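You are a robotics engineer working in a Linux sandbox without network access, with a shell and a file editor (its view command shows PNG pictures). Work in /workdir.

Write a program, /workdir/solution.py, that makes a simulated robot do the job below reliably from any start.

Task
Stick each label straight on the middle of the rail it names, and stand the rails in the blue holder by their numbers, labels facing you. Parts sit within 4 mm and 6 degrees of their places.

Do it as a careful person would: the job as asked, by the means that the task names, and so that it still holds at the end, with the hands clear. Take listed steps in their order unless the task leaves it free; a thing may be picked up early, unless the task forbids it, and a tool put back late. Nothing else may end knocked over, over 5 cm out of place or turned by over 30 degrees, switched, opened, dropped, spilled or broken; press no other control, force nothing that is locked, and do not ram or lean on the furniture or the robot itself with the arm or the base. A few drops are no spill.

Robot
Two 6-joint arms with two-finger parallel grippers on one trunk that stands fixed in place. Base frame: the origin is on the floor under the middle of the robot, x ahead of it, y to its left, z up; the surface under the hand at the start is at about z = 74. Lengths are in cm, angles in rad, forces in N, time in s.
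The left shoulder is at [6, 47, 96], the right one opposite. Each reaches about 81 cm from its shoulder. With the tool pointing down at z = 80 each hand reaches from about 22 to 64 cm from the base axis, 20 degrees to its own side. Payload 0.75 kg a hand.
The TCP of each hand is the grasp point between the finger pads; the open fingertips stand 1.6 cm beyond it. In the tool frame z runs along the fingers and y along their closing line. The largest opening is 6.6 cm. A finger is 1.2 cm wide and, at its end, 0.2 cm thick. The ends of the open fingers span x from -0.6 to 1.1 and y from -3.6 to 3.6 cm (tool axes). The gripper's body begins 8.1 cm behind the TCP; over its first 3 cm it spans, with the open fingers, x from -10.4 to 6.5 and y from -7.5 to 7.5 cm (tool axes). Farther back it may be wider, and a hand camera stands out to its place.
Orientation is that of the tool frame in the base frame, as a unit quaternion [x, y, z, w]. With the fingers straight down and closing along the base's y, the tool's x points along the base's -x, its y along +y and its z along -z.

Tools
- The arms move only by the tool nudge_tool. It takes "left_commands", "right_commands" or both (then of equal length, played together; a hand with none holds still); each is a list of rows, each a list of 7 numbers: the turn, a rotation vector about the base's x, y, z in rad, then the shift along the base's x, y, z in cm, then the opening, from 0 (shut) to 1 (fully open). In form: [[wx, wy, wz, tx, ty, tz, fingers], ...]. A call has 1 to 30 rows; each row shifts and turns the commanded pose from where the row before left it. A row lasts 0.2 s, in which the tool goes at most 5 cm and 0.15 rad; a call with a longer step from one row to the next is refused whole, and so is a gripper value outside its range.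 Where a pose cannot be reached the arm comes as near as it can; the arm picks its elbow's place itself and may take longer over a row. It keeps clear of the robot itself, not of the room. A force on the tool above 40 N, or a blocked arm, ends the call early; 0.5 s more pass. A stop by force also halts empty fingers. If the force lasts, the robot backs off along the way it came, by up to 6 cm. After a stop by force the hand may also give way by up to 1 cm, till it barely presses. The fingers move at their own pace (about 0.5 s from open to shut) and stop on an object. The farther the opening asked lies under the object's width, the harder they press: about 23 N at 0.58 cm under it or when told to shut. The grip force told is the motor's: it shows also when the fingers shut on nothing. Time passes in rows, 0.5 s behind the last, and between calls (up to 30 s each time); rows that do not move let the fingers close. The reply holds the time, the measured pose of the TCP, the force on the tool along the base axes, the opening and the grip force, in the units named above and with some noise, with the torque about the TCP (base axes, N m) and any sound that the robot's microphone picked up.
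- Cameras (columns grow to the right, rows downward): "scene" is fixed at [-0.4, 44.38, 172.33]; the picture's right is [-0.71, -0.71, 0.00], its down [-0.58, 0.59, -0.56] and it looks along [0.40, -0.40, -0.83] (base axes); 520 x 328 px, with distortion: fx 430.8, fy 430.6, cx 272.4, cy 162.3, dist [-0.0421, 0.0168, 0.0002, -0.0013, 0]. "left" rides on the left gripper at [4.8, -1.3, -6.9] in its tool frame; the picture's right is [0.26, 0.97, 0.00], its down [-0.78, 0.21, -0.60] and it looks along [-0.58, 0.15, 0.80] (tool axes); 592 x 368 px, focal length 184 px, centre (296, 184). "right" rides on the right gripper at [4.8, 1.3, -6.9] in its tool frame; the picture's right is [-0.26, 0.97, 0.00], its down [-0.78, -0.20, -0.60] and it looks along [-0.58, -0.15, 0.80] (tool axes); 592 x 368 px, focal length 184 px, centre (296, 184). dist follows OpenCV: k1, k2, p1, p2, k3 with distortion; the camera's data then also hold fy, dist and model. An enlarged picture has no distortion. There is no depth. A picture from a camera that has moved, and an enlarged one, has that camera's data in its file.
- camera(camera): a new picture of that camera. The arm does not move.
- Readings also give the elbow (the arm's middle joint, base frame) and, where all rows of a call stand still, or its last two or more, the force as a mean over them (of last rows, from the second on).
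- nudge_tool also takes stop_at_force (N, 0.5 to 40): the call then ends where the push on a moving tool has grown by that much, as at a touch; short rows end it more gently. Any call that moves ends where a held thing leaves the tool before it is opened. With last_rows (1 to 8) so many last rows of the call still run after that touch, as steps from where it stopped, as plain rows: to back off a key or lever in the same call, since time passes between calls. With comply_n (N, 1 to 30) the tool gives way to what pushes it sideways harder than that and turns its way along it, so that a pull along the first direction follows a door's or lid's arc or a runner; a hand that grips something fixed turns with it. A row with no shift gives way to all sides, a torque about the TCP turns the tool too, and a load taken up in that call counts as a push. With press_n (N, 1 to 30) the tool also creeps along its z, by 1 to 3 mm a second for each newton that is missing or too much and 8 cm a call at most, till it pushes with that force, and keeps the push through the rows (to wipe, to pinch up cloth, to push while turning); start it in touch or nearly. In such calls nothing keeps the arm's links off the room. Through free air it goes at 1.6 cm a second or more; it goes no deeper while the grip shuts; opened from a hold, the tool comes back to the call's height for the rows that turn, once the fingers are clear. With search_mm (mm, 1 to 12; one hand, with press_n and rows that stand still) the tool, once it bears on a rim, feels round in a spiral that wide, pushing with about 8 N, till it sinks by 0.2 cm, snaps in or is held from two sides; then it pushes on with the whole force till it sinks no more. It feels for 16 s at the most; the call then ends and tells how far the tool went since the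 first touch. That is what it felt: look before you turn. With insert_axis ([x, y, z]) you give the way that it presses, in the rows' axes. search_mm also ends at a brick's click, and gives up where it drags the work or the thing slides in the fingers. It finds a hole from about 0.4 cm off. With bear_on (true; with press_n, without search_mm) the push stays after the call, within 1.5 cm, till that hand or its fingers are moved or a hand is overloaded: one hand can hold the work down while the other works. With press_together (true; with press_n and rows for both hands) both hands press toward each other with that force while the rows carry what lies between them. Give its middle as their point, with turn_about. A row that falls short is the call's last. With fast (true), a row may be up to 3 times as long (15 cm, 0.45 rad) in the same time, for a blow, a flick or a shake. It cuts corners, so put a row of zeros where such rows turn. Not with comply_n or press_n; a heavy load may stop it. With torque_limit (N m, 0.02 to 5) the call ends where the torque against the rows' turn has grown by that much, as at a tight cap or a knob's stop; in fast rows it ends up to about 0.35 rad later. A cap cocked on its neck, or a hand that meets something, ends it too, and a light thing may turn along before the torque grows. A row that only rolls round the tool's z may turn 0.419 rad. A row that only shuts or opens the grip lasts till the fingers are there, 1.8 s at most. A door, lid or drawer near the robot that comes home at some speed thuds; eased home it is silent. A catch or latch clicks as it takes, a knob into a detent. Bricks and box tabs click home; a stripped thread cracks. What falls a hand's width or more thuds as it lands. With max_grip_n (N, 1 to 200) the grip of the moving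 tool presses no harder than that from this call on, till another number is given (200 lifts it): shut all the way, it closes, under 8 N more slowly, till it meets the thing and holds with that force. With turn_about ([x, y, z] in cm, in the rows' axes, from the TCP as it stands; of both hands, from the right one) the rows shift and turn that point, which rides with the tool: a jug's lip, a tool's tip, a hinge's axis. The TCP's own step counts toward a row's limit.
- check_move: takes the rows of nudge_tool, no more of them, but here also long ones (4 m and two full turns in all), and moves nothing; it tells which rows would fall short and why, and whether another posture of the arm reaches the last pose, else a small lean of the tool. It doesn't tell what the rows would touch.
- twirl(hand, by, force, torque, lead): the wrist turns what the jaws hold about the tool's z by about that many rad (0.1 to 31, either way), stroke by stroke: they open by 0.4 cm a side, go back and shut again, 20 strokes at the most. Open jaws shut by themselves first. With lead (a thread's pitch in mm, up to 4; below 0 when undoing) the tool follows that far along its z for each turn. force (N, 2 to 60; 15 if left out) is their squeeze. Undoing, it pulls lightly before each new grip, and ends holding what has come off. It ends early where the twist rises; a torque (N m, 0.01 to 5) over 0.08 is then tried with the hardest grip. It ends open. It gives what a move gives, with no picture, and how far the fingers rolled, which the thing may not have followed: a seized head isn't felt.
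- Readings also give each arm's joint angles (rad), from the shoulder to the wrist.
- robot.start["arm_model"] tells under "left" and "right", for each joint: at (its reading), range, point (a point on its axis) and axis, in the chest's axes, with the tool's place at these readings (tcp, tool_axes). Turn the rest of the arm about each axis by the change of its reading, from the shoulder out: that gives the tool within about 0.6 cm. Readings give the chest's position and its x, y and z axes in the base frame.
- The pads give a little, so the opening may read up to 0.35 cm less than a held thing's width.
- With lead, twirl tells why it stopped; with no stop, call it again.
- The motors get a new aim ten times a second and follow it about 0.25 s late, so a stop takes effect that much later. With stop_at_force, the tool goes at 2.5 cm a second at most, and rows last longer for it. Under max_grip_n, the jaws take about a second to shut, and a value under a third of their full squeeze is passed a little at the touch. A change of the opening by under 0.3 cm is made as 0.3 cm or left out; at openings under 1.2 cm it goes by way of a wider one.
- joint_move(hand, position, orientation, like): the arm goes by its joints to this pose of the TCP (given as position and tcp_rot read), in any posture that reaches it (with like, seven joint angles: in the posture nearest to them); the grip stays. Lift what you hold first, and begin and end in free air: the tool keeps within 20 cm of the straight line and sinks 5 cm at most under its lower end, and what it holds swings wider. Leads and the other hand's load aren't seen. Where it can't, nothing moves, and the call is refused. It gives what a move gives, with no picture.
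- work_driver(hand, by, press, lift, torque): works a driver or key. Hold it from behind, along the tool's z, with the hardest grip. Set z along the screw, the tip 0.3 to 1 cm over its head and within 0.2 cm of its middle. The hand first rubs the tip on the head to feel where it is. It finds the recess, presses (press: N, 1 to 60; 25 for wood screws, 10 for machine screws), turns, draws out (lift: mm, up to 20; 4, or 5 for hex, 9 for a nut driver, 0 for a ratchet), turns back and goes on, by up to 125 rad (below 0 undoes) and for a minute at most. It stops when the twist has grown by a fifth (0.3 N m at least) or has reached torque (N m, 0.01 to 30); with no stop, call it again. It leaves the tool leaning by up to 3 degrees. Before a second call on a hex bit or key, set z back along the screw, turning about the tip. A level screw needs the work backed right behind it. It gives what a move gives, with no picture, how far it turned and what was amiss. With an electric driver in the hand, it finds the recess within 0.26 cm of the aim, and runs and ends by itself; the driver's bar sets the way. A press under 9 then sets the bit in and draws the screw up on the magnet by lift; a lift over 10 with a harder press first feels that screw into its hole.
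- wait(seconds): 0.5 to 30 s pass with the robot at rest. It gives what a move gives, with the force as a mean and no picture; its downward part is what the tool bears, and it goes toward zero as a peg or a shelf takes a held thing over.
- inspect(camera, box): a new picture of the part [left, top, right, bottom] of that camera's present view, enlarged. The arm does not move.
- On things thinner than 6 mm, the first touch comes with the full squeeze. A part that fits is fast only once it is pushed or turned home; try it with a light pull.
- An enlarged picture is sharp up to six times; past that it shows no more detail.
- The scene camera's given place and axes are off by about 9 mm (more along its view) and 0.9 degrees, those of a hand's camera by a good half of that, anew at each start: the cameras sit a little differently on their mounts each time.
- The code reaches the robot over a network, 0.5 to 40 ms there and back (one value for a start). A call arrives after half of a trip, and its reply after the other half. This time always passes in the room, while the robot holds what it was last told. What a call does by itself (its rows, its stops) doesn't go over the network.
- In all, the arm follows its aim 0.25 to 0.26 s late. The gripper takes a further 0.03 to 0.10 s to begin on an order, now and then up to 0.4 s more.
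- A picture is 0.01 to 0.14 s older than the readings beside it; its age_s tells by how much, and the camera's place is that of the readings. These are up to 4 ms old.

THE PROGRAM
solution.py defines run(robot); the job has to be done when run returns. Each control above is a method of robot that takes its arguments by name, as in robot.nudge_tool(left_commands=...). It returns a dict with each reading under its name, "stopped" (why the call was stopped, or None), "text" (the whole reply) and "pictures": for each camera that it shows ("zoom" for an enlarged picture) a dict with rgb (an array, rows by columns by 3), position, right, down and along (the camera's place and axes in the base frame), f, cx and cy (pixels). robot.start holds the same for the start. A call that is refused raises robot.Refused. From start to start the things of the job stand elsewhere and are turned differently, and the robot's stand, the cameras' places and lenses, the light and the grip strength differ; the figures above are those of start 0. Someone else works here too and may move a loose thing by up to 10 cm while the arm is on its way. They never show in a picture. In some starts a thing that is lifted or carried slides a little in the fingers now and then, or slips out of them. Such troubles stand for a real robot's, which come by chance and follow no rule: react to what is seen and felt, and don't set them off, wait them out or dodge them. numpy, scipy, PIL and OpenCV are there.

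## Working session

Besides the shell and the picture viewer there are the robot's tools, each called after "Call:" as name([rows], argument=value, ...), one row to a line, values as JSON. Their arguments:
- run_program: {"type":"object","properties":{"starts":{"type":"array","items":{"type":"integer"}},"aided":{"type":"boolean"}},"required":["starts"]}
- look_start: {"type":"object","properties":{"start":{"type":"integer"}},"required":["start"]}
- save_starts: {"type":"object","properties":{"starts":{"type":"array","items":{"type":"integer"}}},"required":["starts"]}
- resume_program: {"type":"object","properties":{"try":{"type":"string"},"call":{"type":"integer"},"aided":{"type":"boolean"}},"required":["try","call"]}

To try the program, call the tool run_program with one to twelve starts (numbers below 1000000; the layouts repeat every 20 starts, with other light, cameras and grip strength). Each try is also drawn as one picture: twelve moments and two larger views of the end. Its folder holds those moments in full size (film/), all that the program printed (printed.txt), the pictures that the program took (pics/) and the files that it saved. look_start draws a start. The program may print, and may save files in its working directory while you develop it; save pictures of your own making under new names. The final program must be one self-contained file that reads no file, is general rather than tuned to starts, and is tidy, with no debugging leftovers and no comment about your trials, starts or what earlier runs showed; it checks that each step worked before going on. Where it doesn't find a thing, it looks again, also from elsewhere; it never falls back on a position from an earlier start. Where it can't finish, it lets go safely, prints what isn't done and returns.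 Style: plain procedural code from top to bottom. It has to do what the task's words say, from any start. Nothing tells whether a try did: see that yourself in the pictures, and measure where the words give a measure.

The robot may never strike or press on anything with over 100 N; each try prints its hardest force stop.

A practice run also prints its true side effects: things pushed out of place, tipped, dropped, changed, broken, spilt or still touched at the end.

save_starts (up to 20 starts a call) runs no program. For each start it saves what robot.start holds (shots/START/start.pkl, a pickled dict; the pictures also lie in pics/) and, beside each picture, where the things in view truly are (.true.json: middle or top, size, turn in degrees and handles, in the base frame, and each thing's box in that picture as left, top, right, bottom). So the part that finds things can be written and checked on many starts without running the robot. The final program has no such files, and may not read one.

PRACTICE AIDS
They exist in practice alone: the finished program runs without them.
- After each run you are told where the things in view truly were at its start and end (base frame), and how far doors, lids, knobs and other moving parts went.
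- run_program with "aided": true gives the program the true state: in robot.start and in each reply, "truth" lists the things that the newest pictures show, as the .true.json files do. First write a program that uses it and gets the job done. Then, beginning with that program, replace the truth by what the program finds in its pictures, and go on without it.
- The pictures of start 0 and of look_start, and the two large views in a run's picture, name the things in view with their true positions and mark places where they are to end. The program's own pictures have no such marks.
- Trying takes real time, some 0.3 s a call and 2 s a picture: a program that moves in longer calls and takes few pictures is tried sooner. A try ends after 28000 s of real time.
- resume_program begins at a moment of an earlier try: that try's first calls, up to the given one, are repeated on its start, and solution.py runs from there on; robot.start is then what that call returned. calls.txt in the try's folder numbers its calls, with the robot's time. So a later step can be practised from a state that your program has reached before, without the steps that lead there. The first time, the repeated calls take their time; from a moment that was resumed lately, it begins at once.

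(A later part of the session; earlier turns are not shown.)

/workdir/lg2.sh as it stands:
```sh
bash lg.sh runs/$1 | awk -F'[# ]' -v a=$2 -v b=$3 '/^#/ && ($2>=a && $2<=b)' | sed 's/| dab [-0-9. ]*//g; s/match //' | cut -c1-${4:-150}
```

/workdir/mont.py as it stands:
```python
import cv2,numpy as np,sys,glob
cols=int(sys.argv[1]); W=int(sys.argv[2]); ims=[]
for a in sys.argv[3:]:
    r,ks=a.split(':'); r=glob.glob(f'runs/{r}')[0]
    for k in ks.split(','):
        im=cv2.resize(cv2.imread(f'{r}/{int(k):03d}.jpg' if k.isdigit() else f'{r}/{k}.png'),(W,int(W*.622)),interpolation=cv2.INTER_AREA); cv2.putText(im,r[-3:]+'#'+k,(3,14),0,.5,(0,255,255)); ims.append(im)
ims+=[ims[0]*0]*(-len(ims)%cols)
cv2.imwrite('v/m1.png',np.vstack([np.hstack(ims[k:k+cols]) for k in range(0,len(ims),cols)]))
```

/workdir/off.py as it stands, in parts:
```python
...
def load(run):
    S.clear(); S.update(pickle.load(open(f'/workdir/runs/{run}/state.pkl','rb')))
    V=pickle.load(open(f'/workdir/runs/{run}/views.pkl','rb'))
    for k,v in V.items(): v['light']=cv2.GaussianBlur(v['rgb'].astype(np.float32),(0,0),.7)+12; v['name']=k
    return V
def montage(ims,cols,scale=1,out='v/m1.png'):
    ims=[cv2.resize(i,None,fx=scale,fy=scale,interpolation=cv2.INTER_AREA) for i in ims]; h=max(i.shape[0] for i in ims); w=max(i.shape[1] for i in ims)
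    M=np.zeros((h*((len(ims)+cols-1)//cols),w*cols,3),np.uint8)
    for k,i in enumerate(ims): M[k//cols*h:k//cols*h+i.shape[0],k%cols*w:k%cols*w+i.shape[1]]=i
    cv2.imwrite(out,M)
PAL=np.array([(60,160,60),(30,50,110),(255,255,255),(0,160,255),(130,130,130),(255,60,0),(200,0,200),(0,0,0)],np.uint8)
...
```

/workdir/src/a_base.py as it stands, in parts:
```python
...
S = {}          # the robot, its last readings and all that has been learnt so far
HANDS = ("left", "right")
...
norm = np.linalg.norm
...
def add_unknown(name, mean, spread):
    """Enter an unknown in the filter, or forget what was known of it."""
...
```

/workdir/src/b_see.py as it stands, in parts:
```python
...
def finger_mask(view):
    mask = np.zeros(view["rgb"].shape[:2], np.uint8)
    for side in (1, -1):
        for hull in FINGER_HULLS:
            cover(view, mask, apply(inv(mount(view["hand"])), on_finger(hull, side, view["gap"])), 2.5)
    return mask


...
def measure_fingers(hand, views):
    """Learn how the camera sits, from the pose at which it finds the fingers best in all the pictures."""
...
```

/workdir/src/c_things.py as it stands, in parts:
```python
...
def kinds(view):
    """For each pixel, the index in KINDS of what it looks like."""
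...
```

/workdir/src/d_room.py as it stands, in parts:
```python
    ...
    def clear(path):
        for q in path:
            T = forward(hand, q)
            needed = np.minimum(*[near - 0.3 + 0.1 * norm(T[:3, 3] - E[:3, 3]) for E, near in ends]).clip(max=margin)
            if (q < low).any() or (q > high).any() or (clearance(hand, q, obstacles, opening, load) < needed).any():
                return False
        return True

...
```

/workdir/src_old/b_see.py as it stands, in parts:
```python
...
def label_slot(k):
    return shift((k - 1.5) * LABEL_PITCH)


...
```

```bash
cd /workdir; cat lg.sh; bash lg2.sh 089_start171 26 32 260; echo; bash lg2.sh 089_start120 136 147; bash lg2.sh 089_start120 183 190; echo; bash lg2.sh 089_start161 136 146 220
```

```text
d=${1:-$(ls -d runs/* | tail -1)}; python3 - $d <<'P'
import sys,re
out=[]
for l in open(sys.argv[1]+'/log.txt'):
    l=re.sub(r"\('rail true-est'.*'label',",'',l.rstrip()); t,r=l.split(']',1); r=re.sub(r' +',' ',r)
    if out and out[-1][0]==t.split('#')[1]: out[-1][1]+=' |'+r
    else: out.append([t.split('#')[1],r])
for n,r in out: print('#'+n,r[:230])
P
cat $d/printed.txt | head -20
#26  slip [-0.01 0.1 0.12 -0. -0. 0. ]
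#27  slip [-0.01 0.12 0.14 -0. -0. 0. ]
#28  check grey [ 0.01 -0.07 -0. ] True | short {65: 0} | short {65: 0} | pick grey 65
#29  check dispenser [-0.02 -0.09 -0. ] True
#30  check dispenser [-0.06 -0.04 -0. ] True | pinch 0.07 | trace 23,-90|0,0,0 50,10|1,8,0 61,41|1,11,0 72,57|1,12,0 157,88|5,18,0
#31  depth -4.9 [-0.68 -4.88] | grey [-0.71 -0.77] [-11.2 0. ] 0.26 | match grey [ 0.42 -1.6 ] [1.8 0. ] 0.17 | match grey [-0.03 -2.07] [-15.4 0. ] 0.06
#32  check grey [ 0.1 -0.01 -0. ] True

#136  slip [ 0.01 -0.42 0.05 -0.02 0. 0. ] | end [0.14 0.67 0.02] [3.8, -12.0, -1.4]
#137  slip [ 0.01 -0.41 0.06 -0.02 0. 0. ] | end [ 0.09 -0.5 -0.17] [-0.3, -0.5, 1.4]
#138  slip [ 0. -0.41 0.06 -0.02 0. 0. ] | end [-0.02 -2.43 -0.02] [-1.6, 2.7, 0.5]
#139  slip [ 0. -0.41 0.06 -0.02 0. 0. ] | end [-0.07 -4.04 -0.07] [-2.0, 4.2, 2.8]
#140  standing [-0.11 -0.11 0.17 -0.01 -0.01 0. ] 132 1.0 | carry walnut left [26. -9.]
#141  check walnut [ 0.04 0.15 -0. ] True
#142  check walnut [ 0.03 -0.07 0. ] True | shut [42.23 13.88 76.03] [-4.1, 3.5, 2.9] gap 5.46 23.2
#143  slip [-0. -0.44 0.05 -0. 0. -0. ]
#144  slip [ 0. -0.22 0.01 0. -0. 0. ]
#145  check walnut [ 0.05 0.23 -0. ] True | short {75: 0} | short {75: 0} | pick walnut 75
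#146  check dispenser [ 0.14 -0.01 -0. ] True
#147  check dispenser [-0.08 0.05 -0. ] True | pinch 0.02 | trace 3,-83|0,0,0 27,5|1,6,0 47,36|2,10,0 101,85|4,16,0 191,117|9,24,13
#183  walnut [-0.02 0.09] [-1. 0.] 0.87 | tip [-0.36 -1.32 1.4 ] [-0.02, 1.1, 2.1]) [ 24.01 -10.66 78.62] [3.6, 8.7, 5.5] gap 6.43 0.2
#184  walnut [0.04 0.07] [-2.1 0.4] 0.79 | tip [-0.44 -5.21 2.22] [-0.1, 0.1, 0.9])
#185  walnut [0.02 0.06] [-0.6 0. ] 0.97 | tip [-0.53 -5.67 4.22] [0.0, 0.0, 0.9]) [24.49 -9.14 77.58] [-1.7, -3.8, 9.2] gap 1.11 0.1 | at [-0.01 -0.0
#186  walnut [0.06 0.05] [-1.4 0. ] 0.94 | tip [-0.2 -3.42 3.87] [-0.0, 0.1, 0.9]) | LABEL walnut [-0.02 0.05 -0.02] | TRUE label on rail [-0. 0.1 0.9

#136  check white [-0.01 0.12 -0. ] True
#137  check white [-0.06 -0.03 -0. ] True | shut [ 28.18 -29.28 76.19] [-2.8, 0.0, 1.8] gap 5.43 31.1
#138  slip [ 0. -0.05 -0.01 -0.01 -0. -0. ]
#139  slip [ 0. -0.07 -0.03 -0.01 0. -0. ]
#140  end [0.32 1.06 0.38] [-2.7, -5.0, -2.6]
#141  slip [ 0.01 -0.08 -0.04 -0.01 0. -0. ]
#142  end [ 0.18 1.1 -0.08] [2.6, 3.6, -0.8]
#143  slip [ 0.01 -0.09 -0.06 -0.01 0.01 -0. ]
#144  end [0.11 0.61 0.09] [1.0, 0.3, -5.7] | SETBACK the holder is not under the white rail | reading None [6.6, 5.43] | truth [[42.0, -12.4, 90.0], 90.0, 90]
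#145  slip [-0.01 -0.16 -0.08 -0.01 0. 0. ]
#146  check white [0.15 0.3 0. ] True
```

```bash
cd /workdir && python3 mont.py 3 520 089*171:30,31 089*161:141,142,143,144; grep -E "^(13[89]|14[0-4])" runs/089_start161/notes.txt
```

```text
138 slip ok 152 1.00
139 slip ok 141 0.93
139 holder NO 106 0.53
140 holder NO 76 0.39
141 slip ok 138 0.91
141 holder NO 127 0.57
142 holder NO 115 0.52
143 slip ok 141 0.93
143 holder NO 129 0.59
144 holder NO 102 0.47
```

View /workdir/v/m1.png

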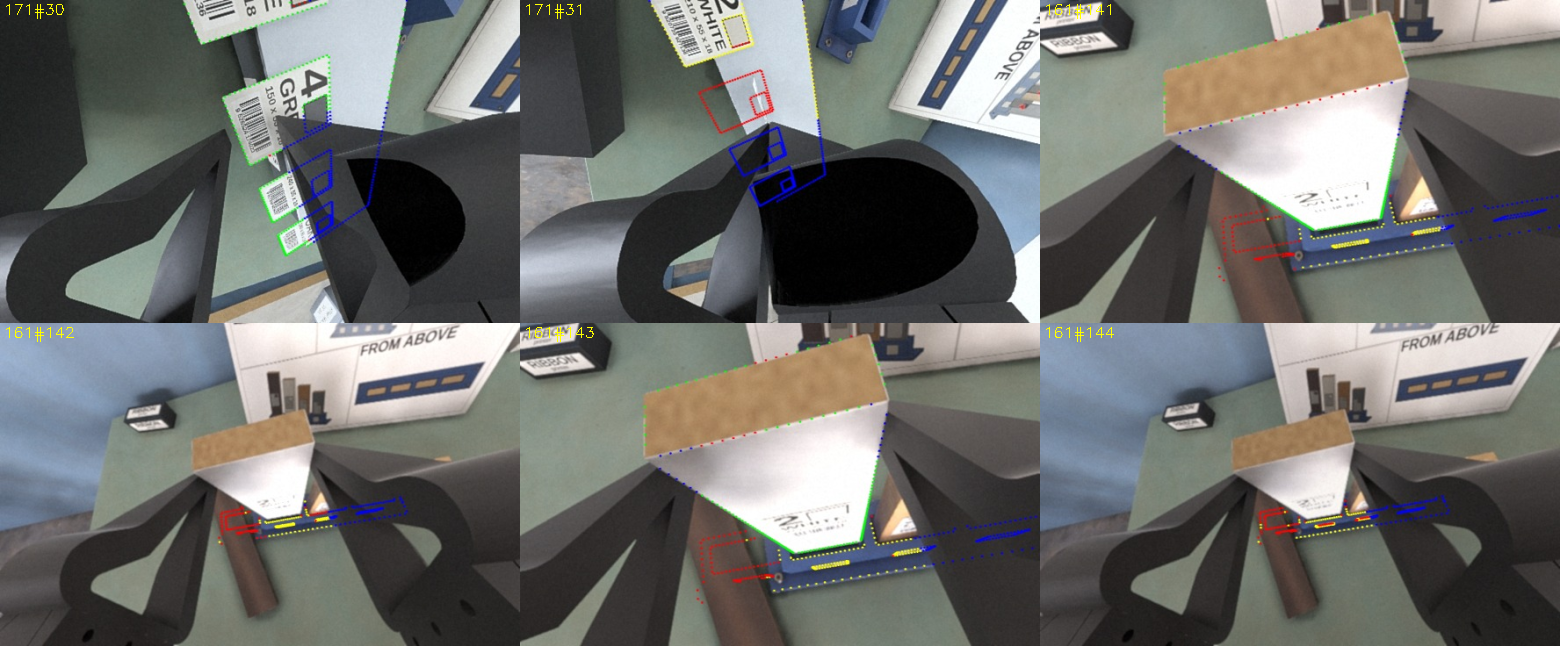

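```bash
cd /workdir && grep -E "carry|raise|pick|push|SETB" runs/089_start161/log.txt | head -20 | cut -c1-120; grep walnut runs/089_start161/notes.txt | head -12 | tr '\n' ';'; python3 mont.py 4 390 089*161:2,58,62,88,90,92,99,101,104,106,108,112
```

```text
[108s #23] carry grey right [ 30. -21.]
[150s #28] pick grey 80
[252s #49] raise grey right [0.9 0.5]
[288s #59] carry oak right [ 30. -21.]
[342s #64] push [3.3, 0, 0, 0]
[359s #65] pushing [-0.52 -1.78 -0.91] [1.5, 0.3, 3.4]
[364s #67] pushed [-0.02 -0.    0.    0.    0.   -0.  ]
[385s #67] push [3.3, 0, 0, 0]
[402s #68] pushing [-0.65 -1.78 -1.11] [1.4, 1.4, 4.3]
[407s #70] pushed [ 0.01 -0.02  0.    0.    0.   -0.  ]
[426s #70] push [4.4, 2.1, 0.3, 0]
[451s #71] pushing [-0.55  1.08 -2.83] [-15.6, 8.1, 9.8]
[459s #73] pushed [-0.13  2.46  0.    0.    0.   -0.07]
[470s #73] pick oak 80
[572s #93] raise oak right [0 1]
[610s #103] carry white left [ 30. -21.]
[683s #110] carry white right [ 30. -21.]
[740s #115] pick white 75
[841s #135] raise white right [0 1]
[873s #144] SETBACK the holder is not under the white rail
002 walnut NO 184 0.85;004 walnut NO 213 0.95;006 walnut NO 203 1.00;008 walnut NO 123 0.99;012 walnut NO 170 1.00;014 walnut NO 214 1.00;016 walnut NO 222 0.99;018 walnut ok 99 1.00;105 walnut ok 114 1.00;110 walnut NO 34 1.00;197 walnut ok 115 1.00;213 walnut ok 89 1.00;
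```

View /workdir/v/m1.png

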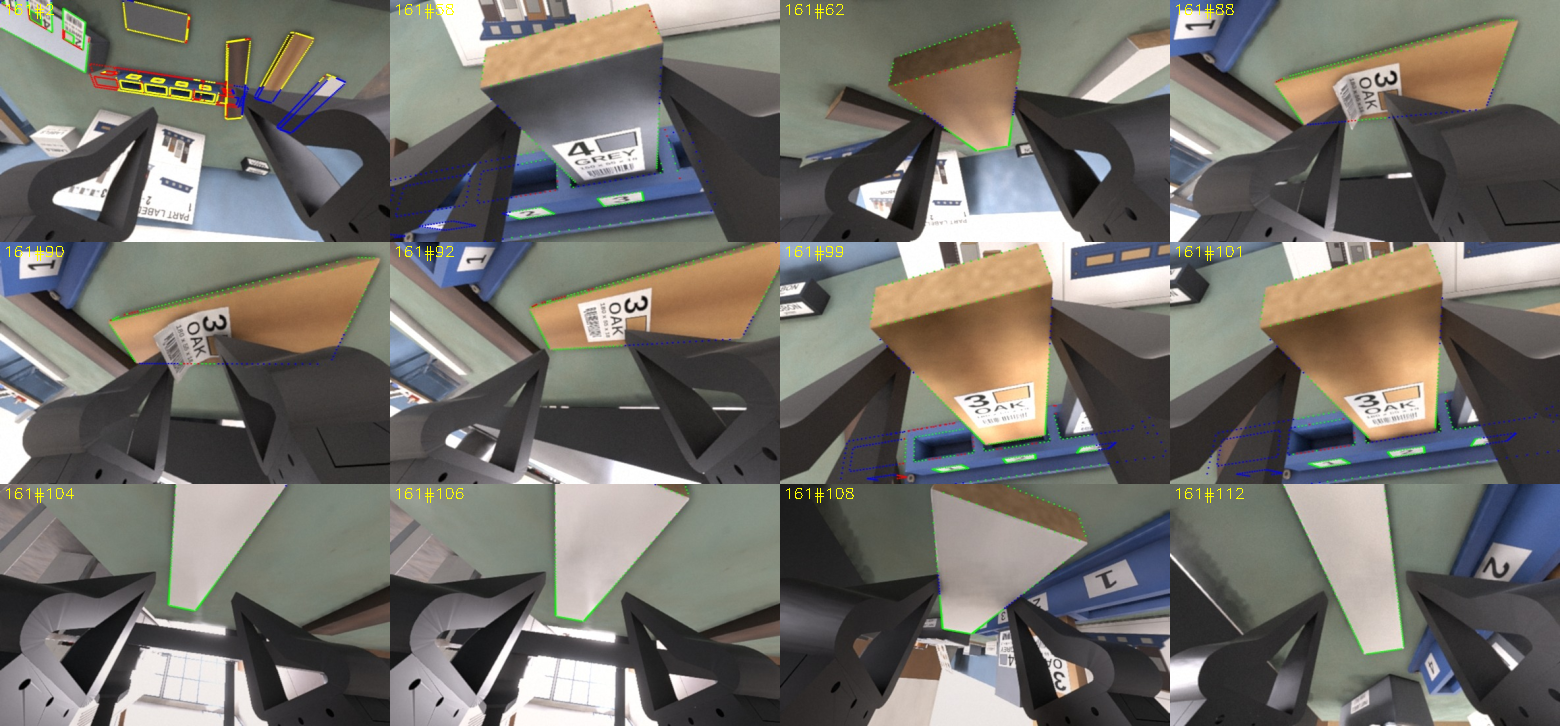

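```bash
cd /workdir && cat src/c_things.py; grep holder runs/089_start161/notes.txt | head -14 | tr '\n' ';'
```

```text
# ---------------------------------------------------------------- the things

RAIL_LENGTH = {"grey": 15.0, "oak": 18.0, "white": 21.0, "walnut": 24.0}
RAIL_WIDTH, RAIL_THICKNESS = 5.5, 1.8
LABEL_PITCH, OVERHANG, DISPENSER_HEIGHT = 6.0, 2.4, 7.55
POCKET_PITCH, HOLDER_HEIGHT, POCKET_FLOOR = 7.17, 4.8, 0.8
SWATCH = (-0.07, 1.75, 1.07, 2.78)
LABEL_MODEL = np.vstack([outline(rectangle(-2, 2, -3, 3), 1), outline(rectangle(*SWATCH), -1)])
ON_FACE = shift(z=RAIL_THICKNESS / 2)
PLATFORM = (shift(-15, 0, 80.5), np.array([33.0, 60.0, 3.0]))       # the robot's own


def place(name, x=None):
    """Frame of a thing on the table: x to its right, y along it or away from its front."""
    px, py, yaw, rise, pitch, roll = value(name, x)
    height = DISPENSER_HEIGHT if name == "dispenser" else 0 if name == "holder" else RAIL_THICKNESS / 2
    return shift(px, py, value("table", x)[0] + height + rise) @ about_z(yaw) @ about_x(pitch) @ about_y(roll)


def set_place(name, T, spread=(0.3, 0.3, 0.02), leaning=False):
    """Things lie flat, but for a rail that has fallen on something."""
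    lean = np.array([T[2, 3] - value("table")[0] - RAIL_THICKNESS / 2, *np.arcsin(0.999 * T[2, 1::-1]) * (1, -1)])
    add_unknown(name, [T[0, 3], T[1, 3], yaw_of(T[:2, 0]), *lean * leaning],
                [*spread, *np.multiply((0.4, 0.05, 0.05), leaning)])
    S["where"][name] = "table"


def leans(name):
    return S["where"].get(name) == "table" and value(name)[3:].any()


def label_slot(k):
    return shift((k - 1.5) * LABEL_PITCH)


def pocket(number, x=None):
    return place("holder", x) @ shift((number - 2.5) * POCKET_PITCH, 0, POCKET_FLOOR)


def standing(name, x=None):
    """Frame of a rail that stands in its pocket with the label to the front."""
    return pocket(S["number"][name], x) @ shift(z=RAIL_LENGTH[name] / 2) @ about_x(np.pi / 2)


def in_hand(x=None):
    """The held rail's frame in the tool's; it may have slid and turned between the pads."""
    pads = shift(*apply(S["grasp"], TIP - (0, 0, 0.7)))
    return inv(S["grasp"]) @ pads @ small_move(value("slip", x)) @ inv(pads)


def pose(name):
    where = S["where"][name]
    return place(name) if where == "table" else standing(name) if where == "holder" else tool_pose(where) @ in_hand()


def shape(name):
    """The boxes that make up a thing: middle and half sizes."""
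    if name == "holder":
        return [(shift(z=2.4), np.array([14.75, 2.0, 2.4])), (shift(z=0.4), np.array([17.2, 3.3, 0.4]))]
    if name == "dispenser":
        return [(shift(0, 4.15, -3.8), np.array([12.5, 4.75, 3.75]))]
    return [(np.eye(4), np.array([RAIL_WIDTH, RAIL_LENGTH[name], RAIL_THICKNESS]) / 2)]


def boxes(but=()):
    return [PLATFORM] + [(pose(name) @ B, half) for name in S["where"] if name not in but for B, half in shape(name)]


def corners(half):
    return np.array([(a, b, c) for a in (1, -1) for b in (1, -1) for c in (1, -1)]) * half


def blocked(eye, points, obstacles, grow):
    """Which points are hidden from the eye by one of the boxes."""
    hit = np.zeros(points.shape[:-1], bool)
    for B, half in obstacles:
        start = apply(inv(B), eye)
        way = apply(inv(B), points) - start + 1e-9
        near, far = (-np.sign(way) * (half + grow) - start) / way, (np.sign(way) * (half + grow) - start) / way
        hit |= np.maximum(near.max(-1), 0) < np.minimum(far.min(-1), 1)
    return hit


def model_of(name):
    """All the edges of a thing."""
    if name == "dispenser":
        parts = [outline(rectangle(-11.95, 11.95, -0.6, 8.38), 1, 0.4, (1, 2, 3))]
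        parts += [moved(LABEL_MODEL, T) for T in S["on liner"].values()]
    elif name == "holder":
        parts = [outline(rectangle(-14.73, 14.73, -2, 2, HOLDER_HEIGHT), 0, 0.5, (1, 2, 3)),
                 outline(rectangle(-17.2, 17.2, -3.3, 3.3, POCKET_FLOOR), 0, 0.8)]
        for k in range(4):
            middle = shift((k - 1.5) * POCKET_PITCH)
            parts += [moved(outline(rectangle(-3.11, 3.11, -1.21, 1.21, HOLDER_HEIGHT), -1, 0.35), middle),
                      moved(outline(rectangle(-1.53, 1.53, 1.12, 3.97, 2.0), 1), middle @ about_x(np.pi / 2))]
    else:
        ends = corners(shape(name)[0][1])
        parts = [edge(a, b, np.zeros(3), 0, int(norm(a - b) * (2.5 if a[1] != b[1] else 4)))[1:-1]
                 for a in ends for b in ends if (a != b).sum() == 1 and (a >= b).all()]
    return np.vstack(parts)


def with_label(name):
    """A thing's edges and those of its label, which tell its ends apart; on white only the swatch shows."""
    if name not in S["on rail"]:
        return model_of(name)
    label = outline(rectangle(*SWATCH), -1, 0.12) if name == "white" else LABEL_MODEL
    return np.vstack([model_of(name), moved(label, S["on rail"][name])])


def in_sight(view, name, T, model):
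    """The part of a thing's model that nothing hides when the thing is at T."""
    eye, points = camera_pose(view)[:3, 3], apply(T, model[:, :3])
    own = [(T @ B, half) for B, half in shape(name)]
    return model[~blocked(eye, points, own, -0.04) & ~blocked(eye, points, boxes([name]), 0.15)]


# ---------------------------------------------------------------- finding things by colour

# lightness, warmth and greenness (logarithms of colour ratios) less those of the table, and their spreads
COLOURS = {"table": ((-0.05, 0, 0), (0.4, 0.1, 0.03)), "walnut": ((-0.45, 0.25, -0.14), (0.25, 0.09, 0.04)),
           "white": ((0.62, 0, -0.095), (0.18, 0.12, 0.035)), "oak": ((0.06, 0.59, -0.055), (0.3, 0.12, 0.04)),
           "grey": ((-0.1, -0.045, -0.1), (0.22, 0.08, 0.03)), "holder": ((-0.3, -0.95, -0.17), (0.5, 0.22, 0.07))}
KINDS = list(COLOURS) + ["other", "unseen"]
CELL = 0.5
GRID = np.stack(np.meshgrid(np.arange(0, 90, CELL), np.arange(-90, 70, CELL)), -1)


def tones(light):
    r, g, b = np.moveaxis(np.log(light - 8), -1, 0)
    return np.stack([(r + g + b) / 3, r - b, g - (r + b) / 2], -1)


def kinds(view):
    """For each pixel, the index in KINDS of what it looks like."""
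    if "kinds" not in view:
        c = tones(cv2.GaussianBlur(view["light"], (0, 0), 1))
        green = (c[..., 2] > 0.055) & (np.abs(c[..., 1] - 0.1) < 0.3) & (view["hidden"] == 0)
        if green.mean() > 0.04:
            S["table tones"][view["hand"]] = np.median(c[green], axis=0)
        c = c - S["table tones"][view["hand"]]
        unlike = [norm((c - mean) / spread, axis=2) for mean, spread in COLOURS.values()]
        view["kinds"] = np.argmin(unlike + [np.full(green.shape, 2.7)], axis=0).astype(np.uint8)
        view["kinds"][view["hidden"] > 0] = KINDS.index("unseen")
    return view["kinds"]


def kinds_at(view, points):
    """The kinds that are seen at points given in the camera's axes."""
    uv = pixels(view, points).astype(np.float32)
    uv[points[..., 2] < 1] = -9
    return cv2.remap(kinds(view), uv[..., 0], uv[..., 1], cv2.INTER_NEAREST, borderValue=KINDS.index("unseen"))


def from_above(view, height, but):
    """The picture's kinds laid on a level plane over the table."""
    points = np.dstack([GRID, np.full(GRID.shape[:2], value("table")[0] + height)])
    C = camera_pose(view)
    plan = kinds_at(view, apply(inv(C), points))
    slanting = norm(points - C[:3, 3], axis=2) > 2.2 * (C[2, 3] - points[0, 0, 2])
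    plan[slanting | blocked(C[:3, 3], points, boxes(but), 0)] = KINDS.index("unseen")
    return plan


def spot(view, name):
    """Where in the picture a patch of the thing's colour and size lies; None if nowhere."""
    if name == "holder":
        kind, height, inner, outer = "holder", 3.0, (14.5, 1.8), (19.0, 5.0)
    elif name == "dispenser":
        kind, height, inner, outer = "white", DISPENSER_HEIGHT, (11.6, 4.2), (12.6, 5.1)
    else:
        half = shape(name)[0][1][:2]
        kind, height, inner, outer = name, RAIL_THICKNESS, half - 0.3, half + 0.7
    plan = from_above(view, height, [name])
    alike = (plan == KINDS.index(kind)).astype(np.float32)
    inside = 2 * alike - (plan != KINDS.index("unseen"))
    around = np.float32([{"table": 1, "oak": 0, "walnut": 0, "unseen": 0, kind: -2}.get(k, -1) for k in KINDS])[plan]
    if alike.sum() * CELL ** 2 < 1.5 * inner[0] * inner[1]:
        return None
    steps = np.arange(-44, 45) * CELL
    square, best = np.stack(np.meshgrid(steps, steps), -1), (1.0, None)
    for yaw in rad(np.arange(-180, 0, 4)):
        local = square @ about_z(yaw)[:2, :2]
        off = np.abs(local)
        body, ring = (off < inner).all(2), (off < np.add(outer, 1.5)).all(2) & (off > outer).any(2)
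        if name == "dispenser":
            ring &= local[..., 1] > -inner[1]       # the labels stand out there
        elif name in S["on rail"]:
            body &= (off > (2.3, 3.3)).any(2)
        filled, framed = cv2.filter2D(inside, -1, body / body.sum()), cv2.filter2D(around, -1, ring / ring.sum())
        score = (filled + framed) * (filled > 0.55) * (framed > 0.25)
        if score.max() > best[0]:
            best = score.max(), shift(*GRID.reshape(-1, 2)[score.argmax()], value("table")[0] + height / 2) @ about_z(yaw)
    if best[1] is None:
        return None
    return best[1] @ (shift(y=-3.7) if name == "dispenser" else np.eye(4))


def looks_like(view, name, T):
    """Whether the ends of a thing at T, in the camera's axes, would lie on pixels of its colour."""
    if name == "holder":
        kind, points = name, [(x, y, HOLDER_HEIGHT) for x in (11, 12, 13, 14) for y in (-1.6, 1.6)]
    elif name == "dispenser":
        kind, points = "white", [(x, y, 0) for x in (8, 9, 10, 11) for y in (4, 5, 6, 7.5)]
    else:
        kind, points = name, [(x, RAIL_LENGTH[name] / 2 - y, 0.9) for x in (-2, 0, 2) for y in (0.6, 1.4, 2.2, 3.5)]
    points = apply(T, np.r_[points, np.multiply(points, (1, -1, 1) if name in RAIL_LENGTH else (-1, 1, 1))])
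    C = camera_pose(view)
    seen = kinds_at(view, points[None])[0][~blocked(C[:3, 3], apply(C, points), boxes([name]), 0.3)]
    return (seen == KINDS.index(kind)).sum() >= 0.75 * (seen != KINDS.index("unseen")).sum()


def refine(view, name, fits=None):
    """Measure a thing near its known place; given a list, only put the fit in there."""
    def accept(fit):
        alike = looks_like(view, name, fit["pose"]) or (
            fits is None and fit["share"] > 0.85 and np.diag(fit["noise"])[:2].max() < 0.2 ** 2)
        if alike and fits is not None:
            fits.append(fit)
        return alike and fits is None

    hand, way = view["hand"], camera_pose(view)[:3, 3] - place(name)[:3, 3]
    model = in_sight(view, name, place(name), model_of(name) if fits is None else with_label(name))
    return norm(way) < np.clip(way[2] / 0.45, 25, 58) and measure(
        view, model, lambda x: inv(camera_pose(view, x)) @ place(name, x),
        [hand, hand + " camera", name, "table"], view["hidden"], least=(60, 0.62), accept=accept)


def look_alikes(view, name, T):
    """The poses at which a thing looks much as it does lying at T."""
    if name not in RAIL_LENGTH:
        return [T @ shift(k * (POCKET_PITCH if name == "holder" else LABEL_PITCH)) for k in (0, -1, 1)]
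    ray = camera_pose(view)[:3, 3] - T[:3, 3]
    return [shift(*ray / ray[2] * RAIL_LENGTH[name] / 2 * abs(np.sin(tilt))) @ T @ about_z(yaw) @ about_x(tilt)
            for yaw in ((0, np.pi) if name in S["on rail"] else (0,))
            for tilt in rad((0, 5, -5, 12, -12, 19, -19, 27, -27) if name in S["fallen"] else (0,))]


def discover(view, name):
    """Look for a thing anywhere in the picture; if it isn't where it was, forget its old place."""
    guess, hand, fits = spot(view, name), view["hand"], []
    if guess is None:
        return False
    known = S["where"].get(name) == "table" and name not in S["lost"]
    if known and name in RAIL_LENGTH and guess[:2, 0] @ place(name)[:2, 0] < 0:
        guess = guess @ about_z(np.pi)
    before = S["x"].copy(), S["P"].copy(), dict(S["index"]), dict(S["where"])
    for T in look_alikes(view, name, guess):
        set_place(name, T, (0.7, 0.7, 0.04), leaning=T[2, 2] < 0.999)
        refine(view, name, fits)
    S["x"], S["P"], S["index"], S["where"] = before
    fit = max(fits, key=lambda f: f["count"], default=None)
    if fit is None or fit["share"] < 0.7:
        return False
    finding = (lambda x: inv(camera_pose(view, x)) @ place(name, x), [hand, hand + " camera", name, "table"],
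               fit["pose"], fit["noise"])
    if known and learn(*finding):
        return True
    T = camera_pose(view) @ fit["pose"]
    set_place(name, T, (5, 5, 0.3), leaning=name in S["fallen"] and T[2, 3] > guess[2, 3] + 0.35)
    learn(*finding)
    return True


def is_standing(view, name):
    """Whether a rail is seen in its pocket, where it may lean a little."""
    foot = shift(y=-RAIL_LENGTH[name] / 2)
    model = moved(in_sight(view, name, standing(name), model_of(name)), inv(foot))
    eye = apply(inv(standing(name)), camera_pose(view)[:3, 3])
    if len(model) < 60 or norm(eye) > 35 or eye[2] < 0.2 * norm(eye):
        return False
    expected = inv(camera_pose(view)) @ standing(name) @ foot
    fit = search_edges(view, model, expected, np.diag(np.square((0.25, 0.2, 0.25, 0.03, 0.02, 0.015))), view["hidden"])
    off = difference(expected, fit["pose"])
    good = fit["count"] > 60 and fit["share"] > 0.82 and norm(off[:3]) < 1.2 and norm(off[3:]) < 0.17
    note(view, model, fit, ["standing"], good); say("standing", off.round(2), fit["count"], round(fit["share"], 2))  # DEV
    return good


def find(view, name):
    return (S["where"].get(name) == "table" and refine(view, name)) or discover(view, name)


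def begin(robot):
    S.clear()
    S.update({"robot": robot, "reading": robot.start, "x": np.zeros(0), "P": np.zeros((0, 0)),
              "on liner": {k: label_slot(k) for k in range(4)}, "label in hand": None, "working": None, "pushed": 0,
              "to clutter": np.where(GRID[..., 0] < 50, 50 - GRID[..., 0], 0)})
    S.update({key: set() for key in ("lost", "fallen", "true")})
    S.update({key: {} for key in ("index", "grip", "lag", "lead", "mount", "where", "on rail", "missed", "table tones")})
    add_unknown("table", [74.0], [0.15])
    for hand in HANDS:
        S["grip"][hand], S["lag"][hand], S["lead"][hand] = 1.0, FRICTION_LAG.copy(), np.zeros(6)
        S["mount"][hand] = inv(forward(hand, joints(hand))) @ camera_frame(robot.start["pictures"][hand])
        S["table tones"][hand] = np.array([4.7, 0.1, 0.1])
        add_unknown(hand, np.zeros(8), [0.008, 0.012, 0.012, 0.03, 0.025, 0.05, 0.004, 0.006])
        add_unknown(hand + " camera", np.zeros(6), [0.3, 0.3, 0.7, 0.008, 0.008, 0.008])
002 holder NO 442 0.89;002 holder NO 337 0.74;002 holder NO 334 0.67;006 holder NO 451 0.85;006 holder NO 362 0.72;006 holder NO 380 0.75;008 holder NO 481 0.96;008 holder NO 370 0.76;008 holder NO 369 0.74;010 holder NO 401 0.91;010 holder NO 338 0.76;010 holder NO 287 0.65;014 holder NO 432 0.81;014 holder NO 368 0.73;
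```

```bash
cd /workdir && cat src/b_see.py | sed -n 60,200p; cat off.py py.sh
```

```text
    """Paint the outline of points given in the camera's axes into a mask."""
    hull = cv2.convexHull(np.clip(pixels(view, points), -20000, 20000).astype(np.int32))
    cv2.fillConvexPoly(mask, hull, 1)
    if grow:
        cv2.polylines(mask, [hull], True, 1, int(2 * grow * view["f"] / 184) + 1)


def finger_mask(view):
    mask = np.zeros(view["rgb"].shape[:2], np.uint8)
    for side in (1, -1):
        for hull in FINGER_HULLS:
            cover(view, mask, apply(inv(mount(view["hand"])), on_finger(hull, side, view["gap"])), 2.5)
    return mask


def edge(a, b, inside, sign, count):
    """Points on an edge; each row: place, direction, way to the inside, +1 / -1 / 0 for a
    brighter / darker / unknown inside."""
    a, b = np.array(a, float), np.array(b, float)
    along = unit(b - a)
    inward = unit(inside - a - ((inside - a) @ along) * along)
    return np.array([np.r_[a + (b - a) * (k + 0.5) / count, along, inward, sign] for k in range(count)])


def outline(corners, sign, spacing=0.25, sides=(0, 1, 2, 3)):
    C = np.array(corners, float)
    return np.vstack([edge(C[k], C[(k + 1) % 4], C.mean(0), sign, max(2, int(norm(C[k] - C[(k + 1) % 4]) / spacing)))
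                      for k in sides])


def rectangle(x0, x1, y0, y1, z=0):
    return [(x0, y0, z), (x1, y0, z), (x1, y1, z), (x0, y1, z)]


def moved(model, T):
    return np.c_[apply(T, model[:, :3]), model[:, 3:6] @ T[:3, :3].T, model[:, 6:9] @ T[:3, :3].T, model[:, 9]]


def find_edges(view, model, T, radius, hidden):
    """The strongest edge across each model point: its place, normal, weight, and if it's in sight."""
    points = apply(T, model[:, :3])
    uv = pixels(view, points)
    along = pixels(view, apply(T, model[:, :3] + 0.01 * model[:, 3:6])) - uv
    along /= norm(along, axis=1)[:, None] + 1e-9
    normal = np.c_[-along[:, 1], along[:, 0]]
    inward = pixels(view, apply(T, model[:, :3] + 0.01 * model[:, 6:9])) - uv
    normal *= np.where((inward * normal).sum(1) < 0, -1, 1)[:, None]
    s = np.arange(-radius - 1, radius + 1.01, 0.5)
    across = uv[:, None] + s[None, :, None] * normal[:, None]
    profile = np.mean([sample(view["light"], across + k * along[:, None]) for k in (-3, -1.5, 0, 1.5, 3)], axis=0)
    slope, s = (profile[:, 4:] - profile[:, :-4]) / profile.mean(1, keepdims=True), s[2:-2]
    greenness = slope @ np.float32((-0.5, 1, -0.5))
    strength = np.where(model[:, 9:] * slope.mean(2) < 0, 0, np.sqrt((slope ** 2).mean(2) + 1.5 * greenness ** 2))
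    low, mid, high = strength[:, :-2], strength[:, 1:-1], strength[:, 2:]
    peaks = np.sqrt(mid) * (mid >= np.maximum(low, high)) * (1 - 0.4 * (s[1:-1] / radius) ** 2)
    best = (np.arange(len(model)), peaks.argmax(1))
    low, mid, high = low[best], mid[best], high[best]
    offset = s[1:-1][best[1]] + 0.25 * np.clip((low - high) / np.minimum(low - 2 * mid + high, -1e-6), -1, 1)
    found = uv + offset[:, None] * normal
    size = np.array(view["rgb"].shape[1::-1])
    seen = (uv > 2).all(1) & (uv < size - 3).all(1) & (points[:, 2] > 1)
    if hidden is not None:
        seen &= sample(hidden, np.stack([uv, found], 1)).max(1) == 0
    return found, normal, seen * (peaks[best] > 0) * np.clip((mid - 0.025) / 0.08, 0, 1), seen


def fit_edges(view, model, expected, spread, radii, hidden, start=None):
    """The pose, in the camera's axes, that lays the model on the picture's edges.  spread is the
    covariance of the expected pose."""
    T, stiffness = (expected if start is None else start), inv(spread)
    for radius in radii:
        found, normal, weight, seen = find_edges(view, model, T, radius, hidden)
        for share in (0.6, 0.4, 0.3, 0.25):
            points = apply(T, model[:, :3])
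            error = ((pixels(view, points) - found) * normal).sum(1)
            depth = np.maximum(points[:, 2:], 0.5)
            slope = (np.c_[normal, -(normal * points[:, :2]).sum(1) / depth[:, 0]] * view["f"] / depth) @ T[:3, :3]
            J = np.c_[slope, np.cross(model[:, :3], slope)]
            scale = max(0.7, radius * share)
            w = weight / (1 + (error / scale) ** 2) ** 2 / (4 * scale ** 2)
            information = J.T @ (J * w[:, None])
            T = T @ small_move(-np.linalg.solve(information + stiffness,
                                                J.T @ (w * error) + stiffness @ difference(expected, T)))
    good = (weight > 0.2) & (np.abs(error) < 1.2)
    return dict(pose=T, information=information, good=good, seen=seen, count=good.sum(),
                share=good.sum() / max(seen.sum(), 1))


def search_edges(view, model, expected, spread, hidden):
    """Like fit_edges, but from several first guesses where the expected pose is vague."""
    points = model[::7, :3]
    uv = pixels(view, apply(expected, points))
    inside = (uv > 0).all(1) & (uv < view["rgb"].shape[1::-1]).all(1)
    root, chance = np.linalg.cholesky(spread), np.random.default_rng(0)
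    guesses = [expected @ small_move(root @ chance.normal(size=6)) for _ in range(48)]
    blur = np.mean([norm(pixels(view, apply(T, points)) - uv, axis=1)[inside].mean() for T in guesses]
                   ) if inside.any() else 0
    radii = [r for r in (12, 8, 5) if r < 2.5 * blur + 3] + [3, 2, 2]
    best = fit_edges(view, model, expected, 4 * spread, radii, hidden)
    starts = [(expected, (3, 2, 2))] + [(T, radii) for T in guesses[:max(0, int(2 * blur - 6))]]
    for T, radii in starts:
        if best["share"] > 0.87 and best["count"] > 40:
            break
        best = max(best, fit_edges(view, model, expected, 4 * spread, radii, hidden, T), key=lambda f: f["count"])
    return best


def measure(view, model, pose_of, names, hidden, slack=(0.05, 0.003), least=(30, 0.55), accept=None):
    """Find a model near where the filter expects it in the picture, and learn from that."""
    if len(model) < least[0]:
        return False
    expected, H = sensitivity(pose_of, names, S["x"])
    floor = np.diag(np.repeat(slack, 3) ** 2)
    fit = search_edges(view, model, expected, H @ S["P"] @ H.T + 4 * floor, hidden)
    fit["noise"] = inv(fit["information"] + np.diag([0.01] * 3 + [1] * 3)) + floor
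    ok = (fit["count"] >= least[0] and fit["share"] >= least[1] and (accept is None or accept(fit))
          and learn(pose_of, names, fit["pose"], fit["noise"]))
    note(view, model, fit, names, ok)  # DEV
    return ok


def fingers_model(opening):
    return np.vstack([edge(*on_finger([a, b, (0.15, 0.6, -0.6)], side, opening), -1, count)[1:-1]
                      for side in (1, -1) for a, b, count in FINGER_EDGES])


def measure_fingers(hand, views):
    """Learn how the camera sits, from the pose at which it finds the fingers best in all the pictures."""
    def pose_of(x):
        return inv(mount(hand, x))

    def fits_near(T):
        spread = np.diag(np.repeat((0.03, 0.003), 3) ** 2)
        return [fit_edges(view, fingers_model(view["gap"]), T, spread, (3, 2), None) for view in views]

    expected, H = sensitivity(pose_of, [hand + " camera"], S["x"])
    found = [search_edges(view, fingers_model(view["gap"]), expected, H @ S["P"] @ H.T, None)["pose"] for view in views]
    best = max(found, key=lambda T: sum(fit["count"] for fit in fits_near(T)))
    add_unknown(hand + " camera", difference(S["mount"][hand], inv(best)), np.repeat((0.05, 0.005), 3))
    for view in views:
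        measure(view, fingers_model(view["gap"]), pose_of, [hand + " camera"], None, (0.015, 0.002), (50, 0.7))
import glob,sys,pickle,time
exec(''.join(open(f).read() for f in sorted(glob.glob('/workdir/src/[a-z]_*.py'))+['/workdir/src/dev.py']))
def load(run):
    S.clear(); S.update(pickle.load(open(f'/workdir/runs/{run}/state.pkl','rb')))
    V=pickle.load(open(f'/workdir/runs/{run}/views.pkl','rb'))
    for k,v in V.items(): v['light']=cv2.GaussianBlur(v['rgb'].astype(np.float32),(0,0),.7)+12; v['name']=k
    return V
def montage(ims,cols,scale=1,out='v/m1.png'):
    ims=[cv2.resize(i,None,fx=scale,fy=scale,interpolation=cv2.INTER_AREA) for i in ims]; h=max(i.shape[0] for i in ims); w=max(i.shape[1] for i in ims)
    M=np.zeros((h*((len(ims)+cols-1)//cols),w*cols,3),np.uint8)
    for k,i in enumerate(ims): M[k//cols*h:k//cols*h+i.shape[0],k%cols*w:k%cols*w+i.shape[1]]=i
    cv2.imwrite(out,M)
PAL=np.array([(60,160,60),(30,50,110),(255,255,255),(0,160,255),(130,130,130),(255,60,0),(200,0,200),(0,0,0)],np.uint8)
def upgrade(x,index):
    """old state -> new layout"""
    P=S['P']; S['x'],S['P'],S['index']=np.zeros(0),np.zeros((0,0)),{}
    for n,i in index.items():
        m=list(x[i]); sd=list(np.sqrt(np.diag(P)[i]))
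        if len(m)==3: m+=[0]*3; sd=[.1,.1,.005,0,0,0]
        add_unknown(n,m,sd)
    S.setdefault('fallen',set())
cd /workdir; OMP_NUM_THREADS=1 PYTHONPATH=/workdir:$PYTHONPATH python3 "$@"
```

```bash
cd /workdir && sed -n 1,59p src/b_see.py | grep -v "^ *(" | sed -n 12,60p; cat > an40.py <<'E'
from off import *
def fresh(run):
    V=load(run); keep=dict(S); m=S['mount']
    S.clear(); S.update({"reading":keep['reading'],"x": np.zeros(0), "P": np.zeros((0, 0)),"on liner": {k: label_slot(k) for k in range(4)}, "label in hand": None, "working": None, "pushed": 0})
    S.update({key: set() for key in ("lost", "fallen", "true")})
    S.update({key: {} for key in ("index", "grip", "lag", "lead", "mount", "where", "on rail", "missed", "table tones")})
    add_unknown("table", [74.0], [0.15]); S['mount']=m
    for hand in HANDS:
        S["table tones"][hand] = np.array([4.7, 0.1, 0.1])
        add_unknown(hand, np.zeros(8), [0.008, 0.012, 0.012, 0.03, 0.025, 0.05, 0.004, 0.006])
        add_unknown(hand + " camera", np.zeros(6), [0.3, 0.3, 0.7, 0.008, 0.008, 0.008])
    L=[V[f'{k:03d}'] for k in range(1,21)]
    measure_fingers('right',L[0:10:2]); measure_fingers('left',L[10:20:2])
    views=L[1::2]
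    for v in views: v['hidden']=finger_mask(v)
    return views,keep
say=lambda *a:None
if __name__=='__main__':
    views,keep=fresh('089_start161')
    montage([x for v in (views[0],views[2],views[3]) for x in (v['rgb'][...,::-1],PAL[kinds(v)])],2,1)
E
bash py.sh an40.py
```

```text
    return frame(U @ V, picture["position"])


def look(hand, box=None):
    """A picture of the hand's camera, or an enlarged part of its view."""
    if box is None:
        picture = S["robot"].camera(camera=hand)["pictures"][hand]
    else:
        picture = S["robot"].inspect(camera=hand, box=[int(v) for v in box])["pictures"]["zoom"]
    q = joints(hand)
    view = dict(picture, hand=hand, q=q, gap=gap(hand),
                read=camera_frame(picture) @ inv(S["mount"][hand]) @ inv(forward(hand, q)),
                light=cv2.GaussianBlur(picture["rgb"].astype(np.float32), (0, 0), 0.7) + 12)
    view["hidden"] = finger_mask(view)
    log_view(view)  # DEV
    return view


def mount(hand, x=None):
    e = value(hand + " camera", x)
    return S["mount"][hand] @ small_move(e)


def camera_pose(view, x=None):
    hand, q = view["hand"], view["q"]
    return view["read"] @ forward(hand, q + joint_errors(hand, q, x)) @ mount(hand, x)


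def pixels(view, points):
    """Where points given in the camera's axes appear."""
    depth = np.maximum(points[..., 2:], 0.5)
    return view["f"] * points[..., :2] / depth + [view["cx"] - 0.5, view["cy"] - 0.5]


def sample(image, uv, outside=None):
    uv = uv.astype(np.float32)
    border = cv2.BORDER_REPLICATE if outside is None else cv2.BORDER_CONSTANT
    return cv2.remap(image, uv[..., 0], uv[..., 1], cv2.INTER_LINEAR, borderMode=border, borderValue=outside or 0)


def on_finger(points, side, opening):
    return (np.array(points, float) + [0, opening / 2, 0]) * [1, side, 1]


def cover(view, mask, points, grow=0):
```

View /workdir/v/m1.png

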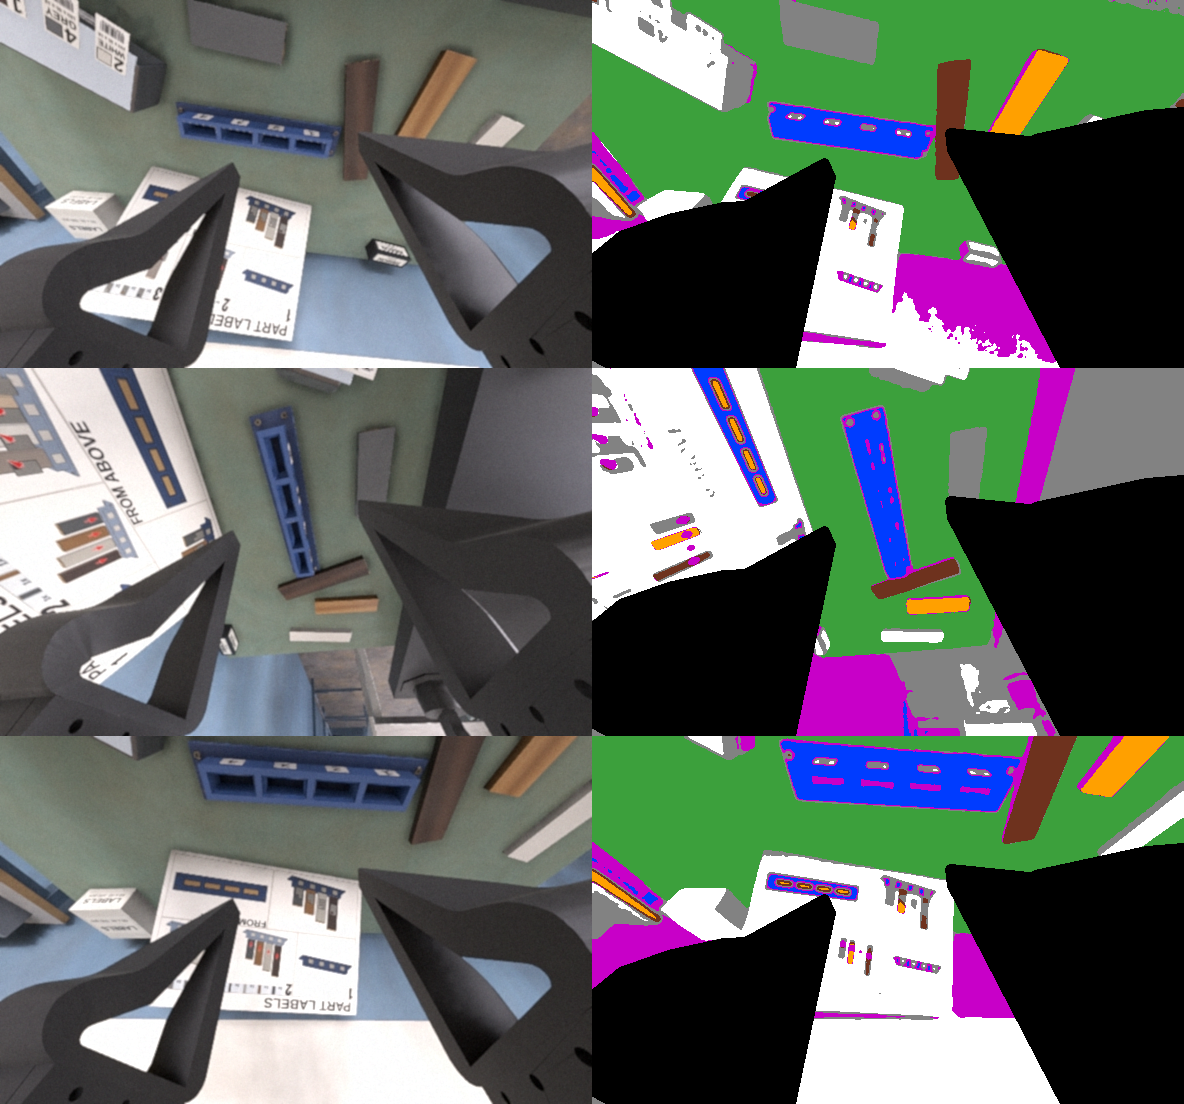

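```bash
cd /workdir && cat > an41.py <<'E'
from off import *
V=load('089_start161'); last=None
for k,v in V.items():
    if 'holder' in v['index']:
        h=v['x'][v['index']['holder']][:3]
        if last is None or norm(h-last)>.5: print(k,h); last=h
E
bash py.sh an41.py; grep holder runs/089_start161/notes.txt | sed -n 15,34p | tr '\n' ';'
```

```text
021 [ 42.307 -15.918  -1.568]
198 [ 41.955 -23.17   -1.574]
018 holder NO 248 0.74;018 holder NO 253 0.57;004 holder NO 243 0.69;012 holder NO 0 0.00;053 holder ok 167 0.88;054 holder ok 166 0.86;055 holder ok 150 0.81;056 holder ok 138 0.87;057 holder ok 138 0.89;058 holder ok 126 0.91;097 holder ok 209 0.89;098 holder ok 193 0.75;099 holder ok 200 0.79;100 holder ok 200 0.93;101 holder ok 169 0.90;102 holder ok 160 0.90;105 holder NO 2 0.50;110 holder NO 244 0.63;139 holder NO 106 0.53;140 holder NO 76 0.39;
```

```bash
cd /workdir && python3 mont.py 1 592 089*161:18
```

```text
(no output)
```

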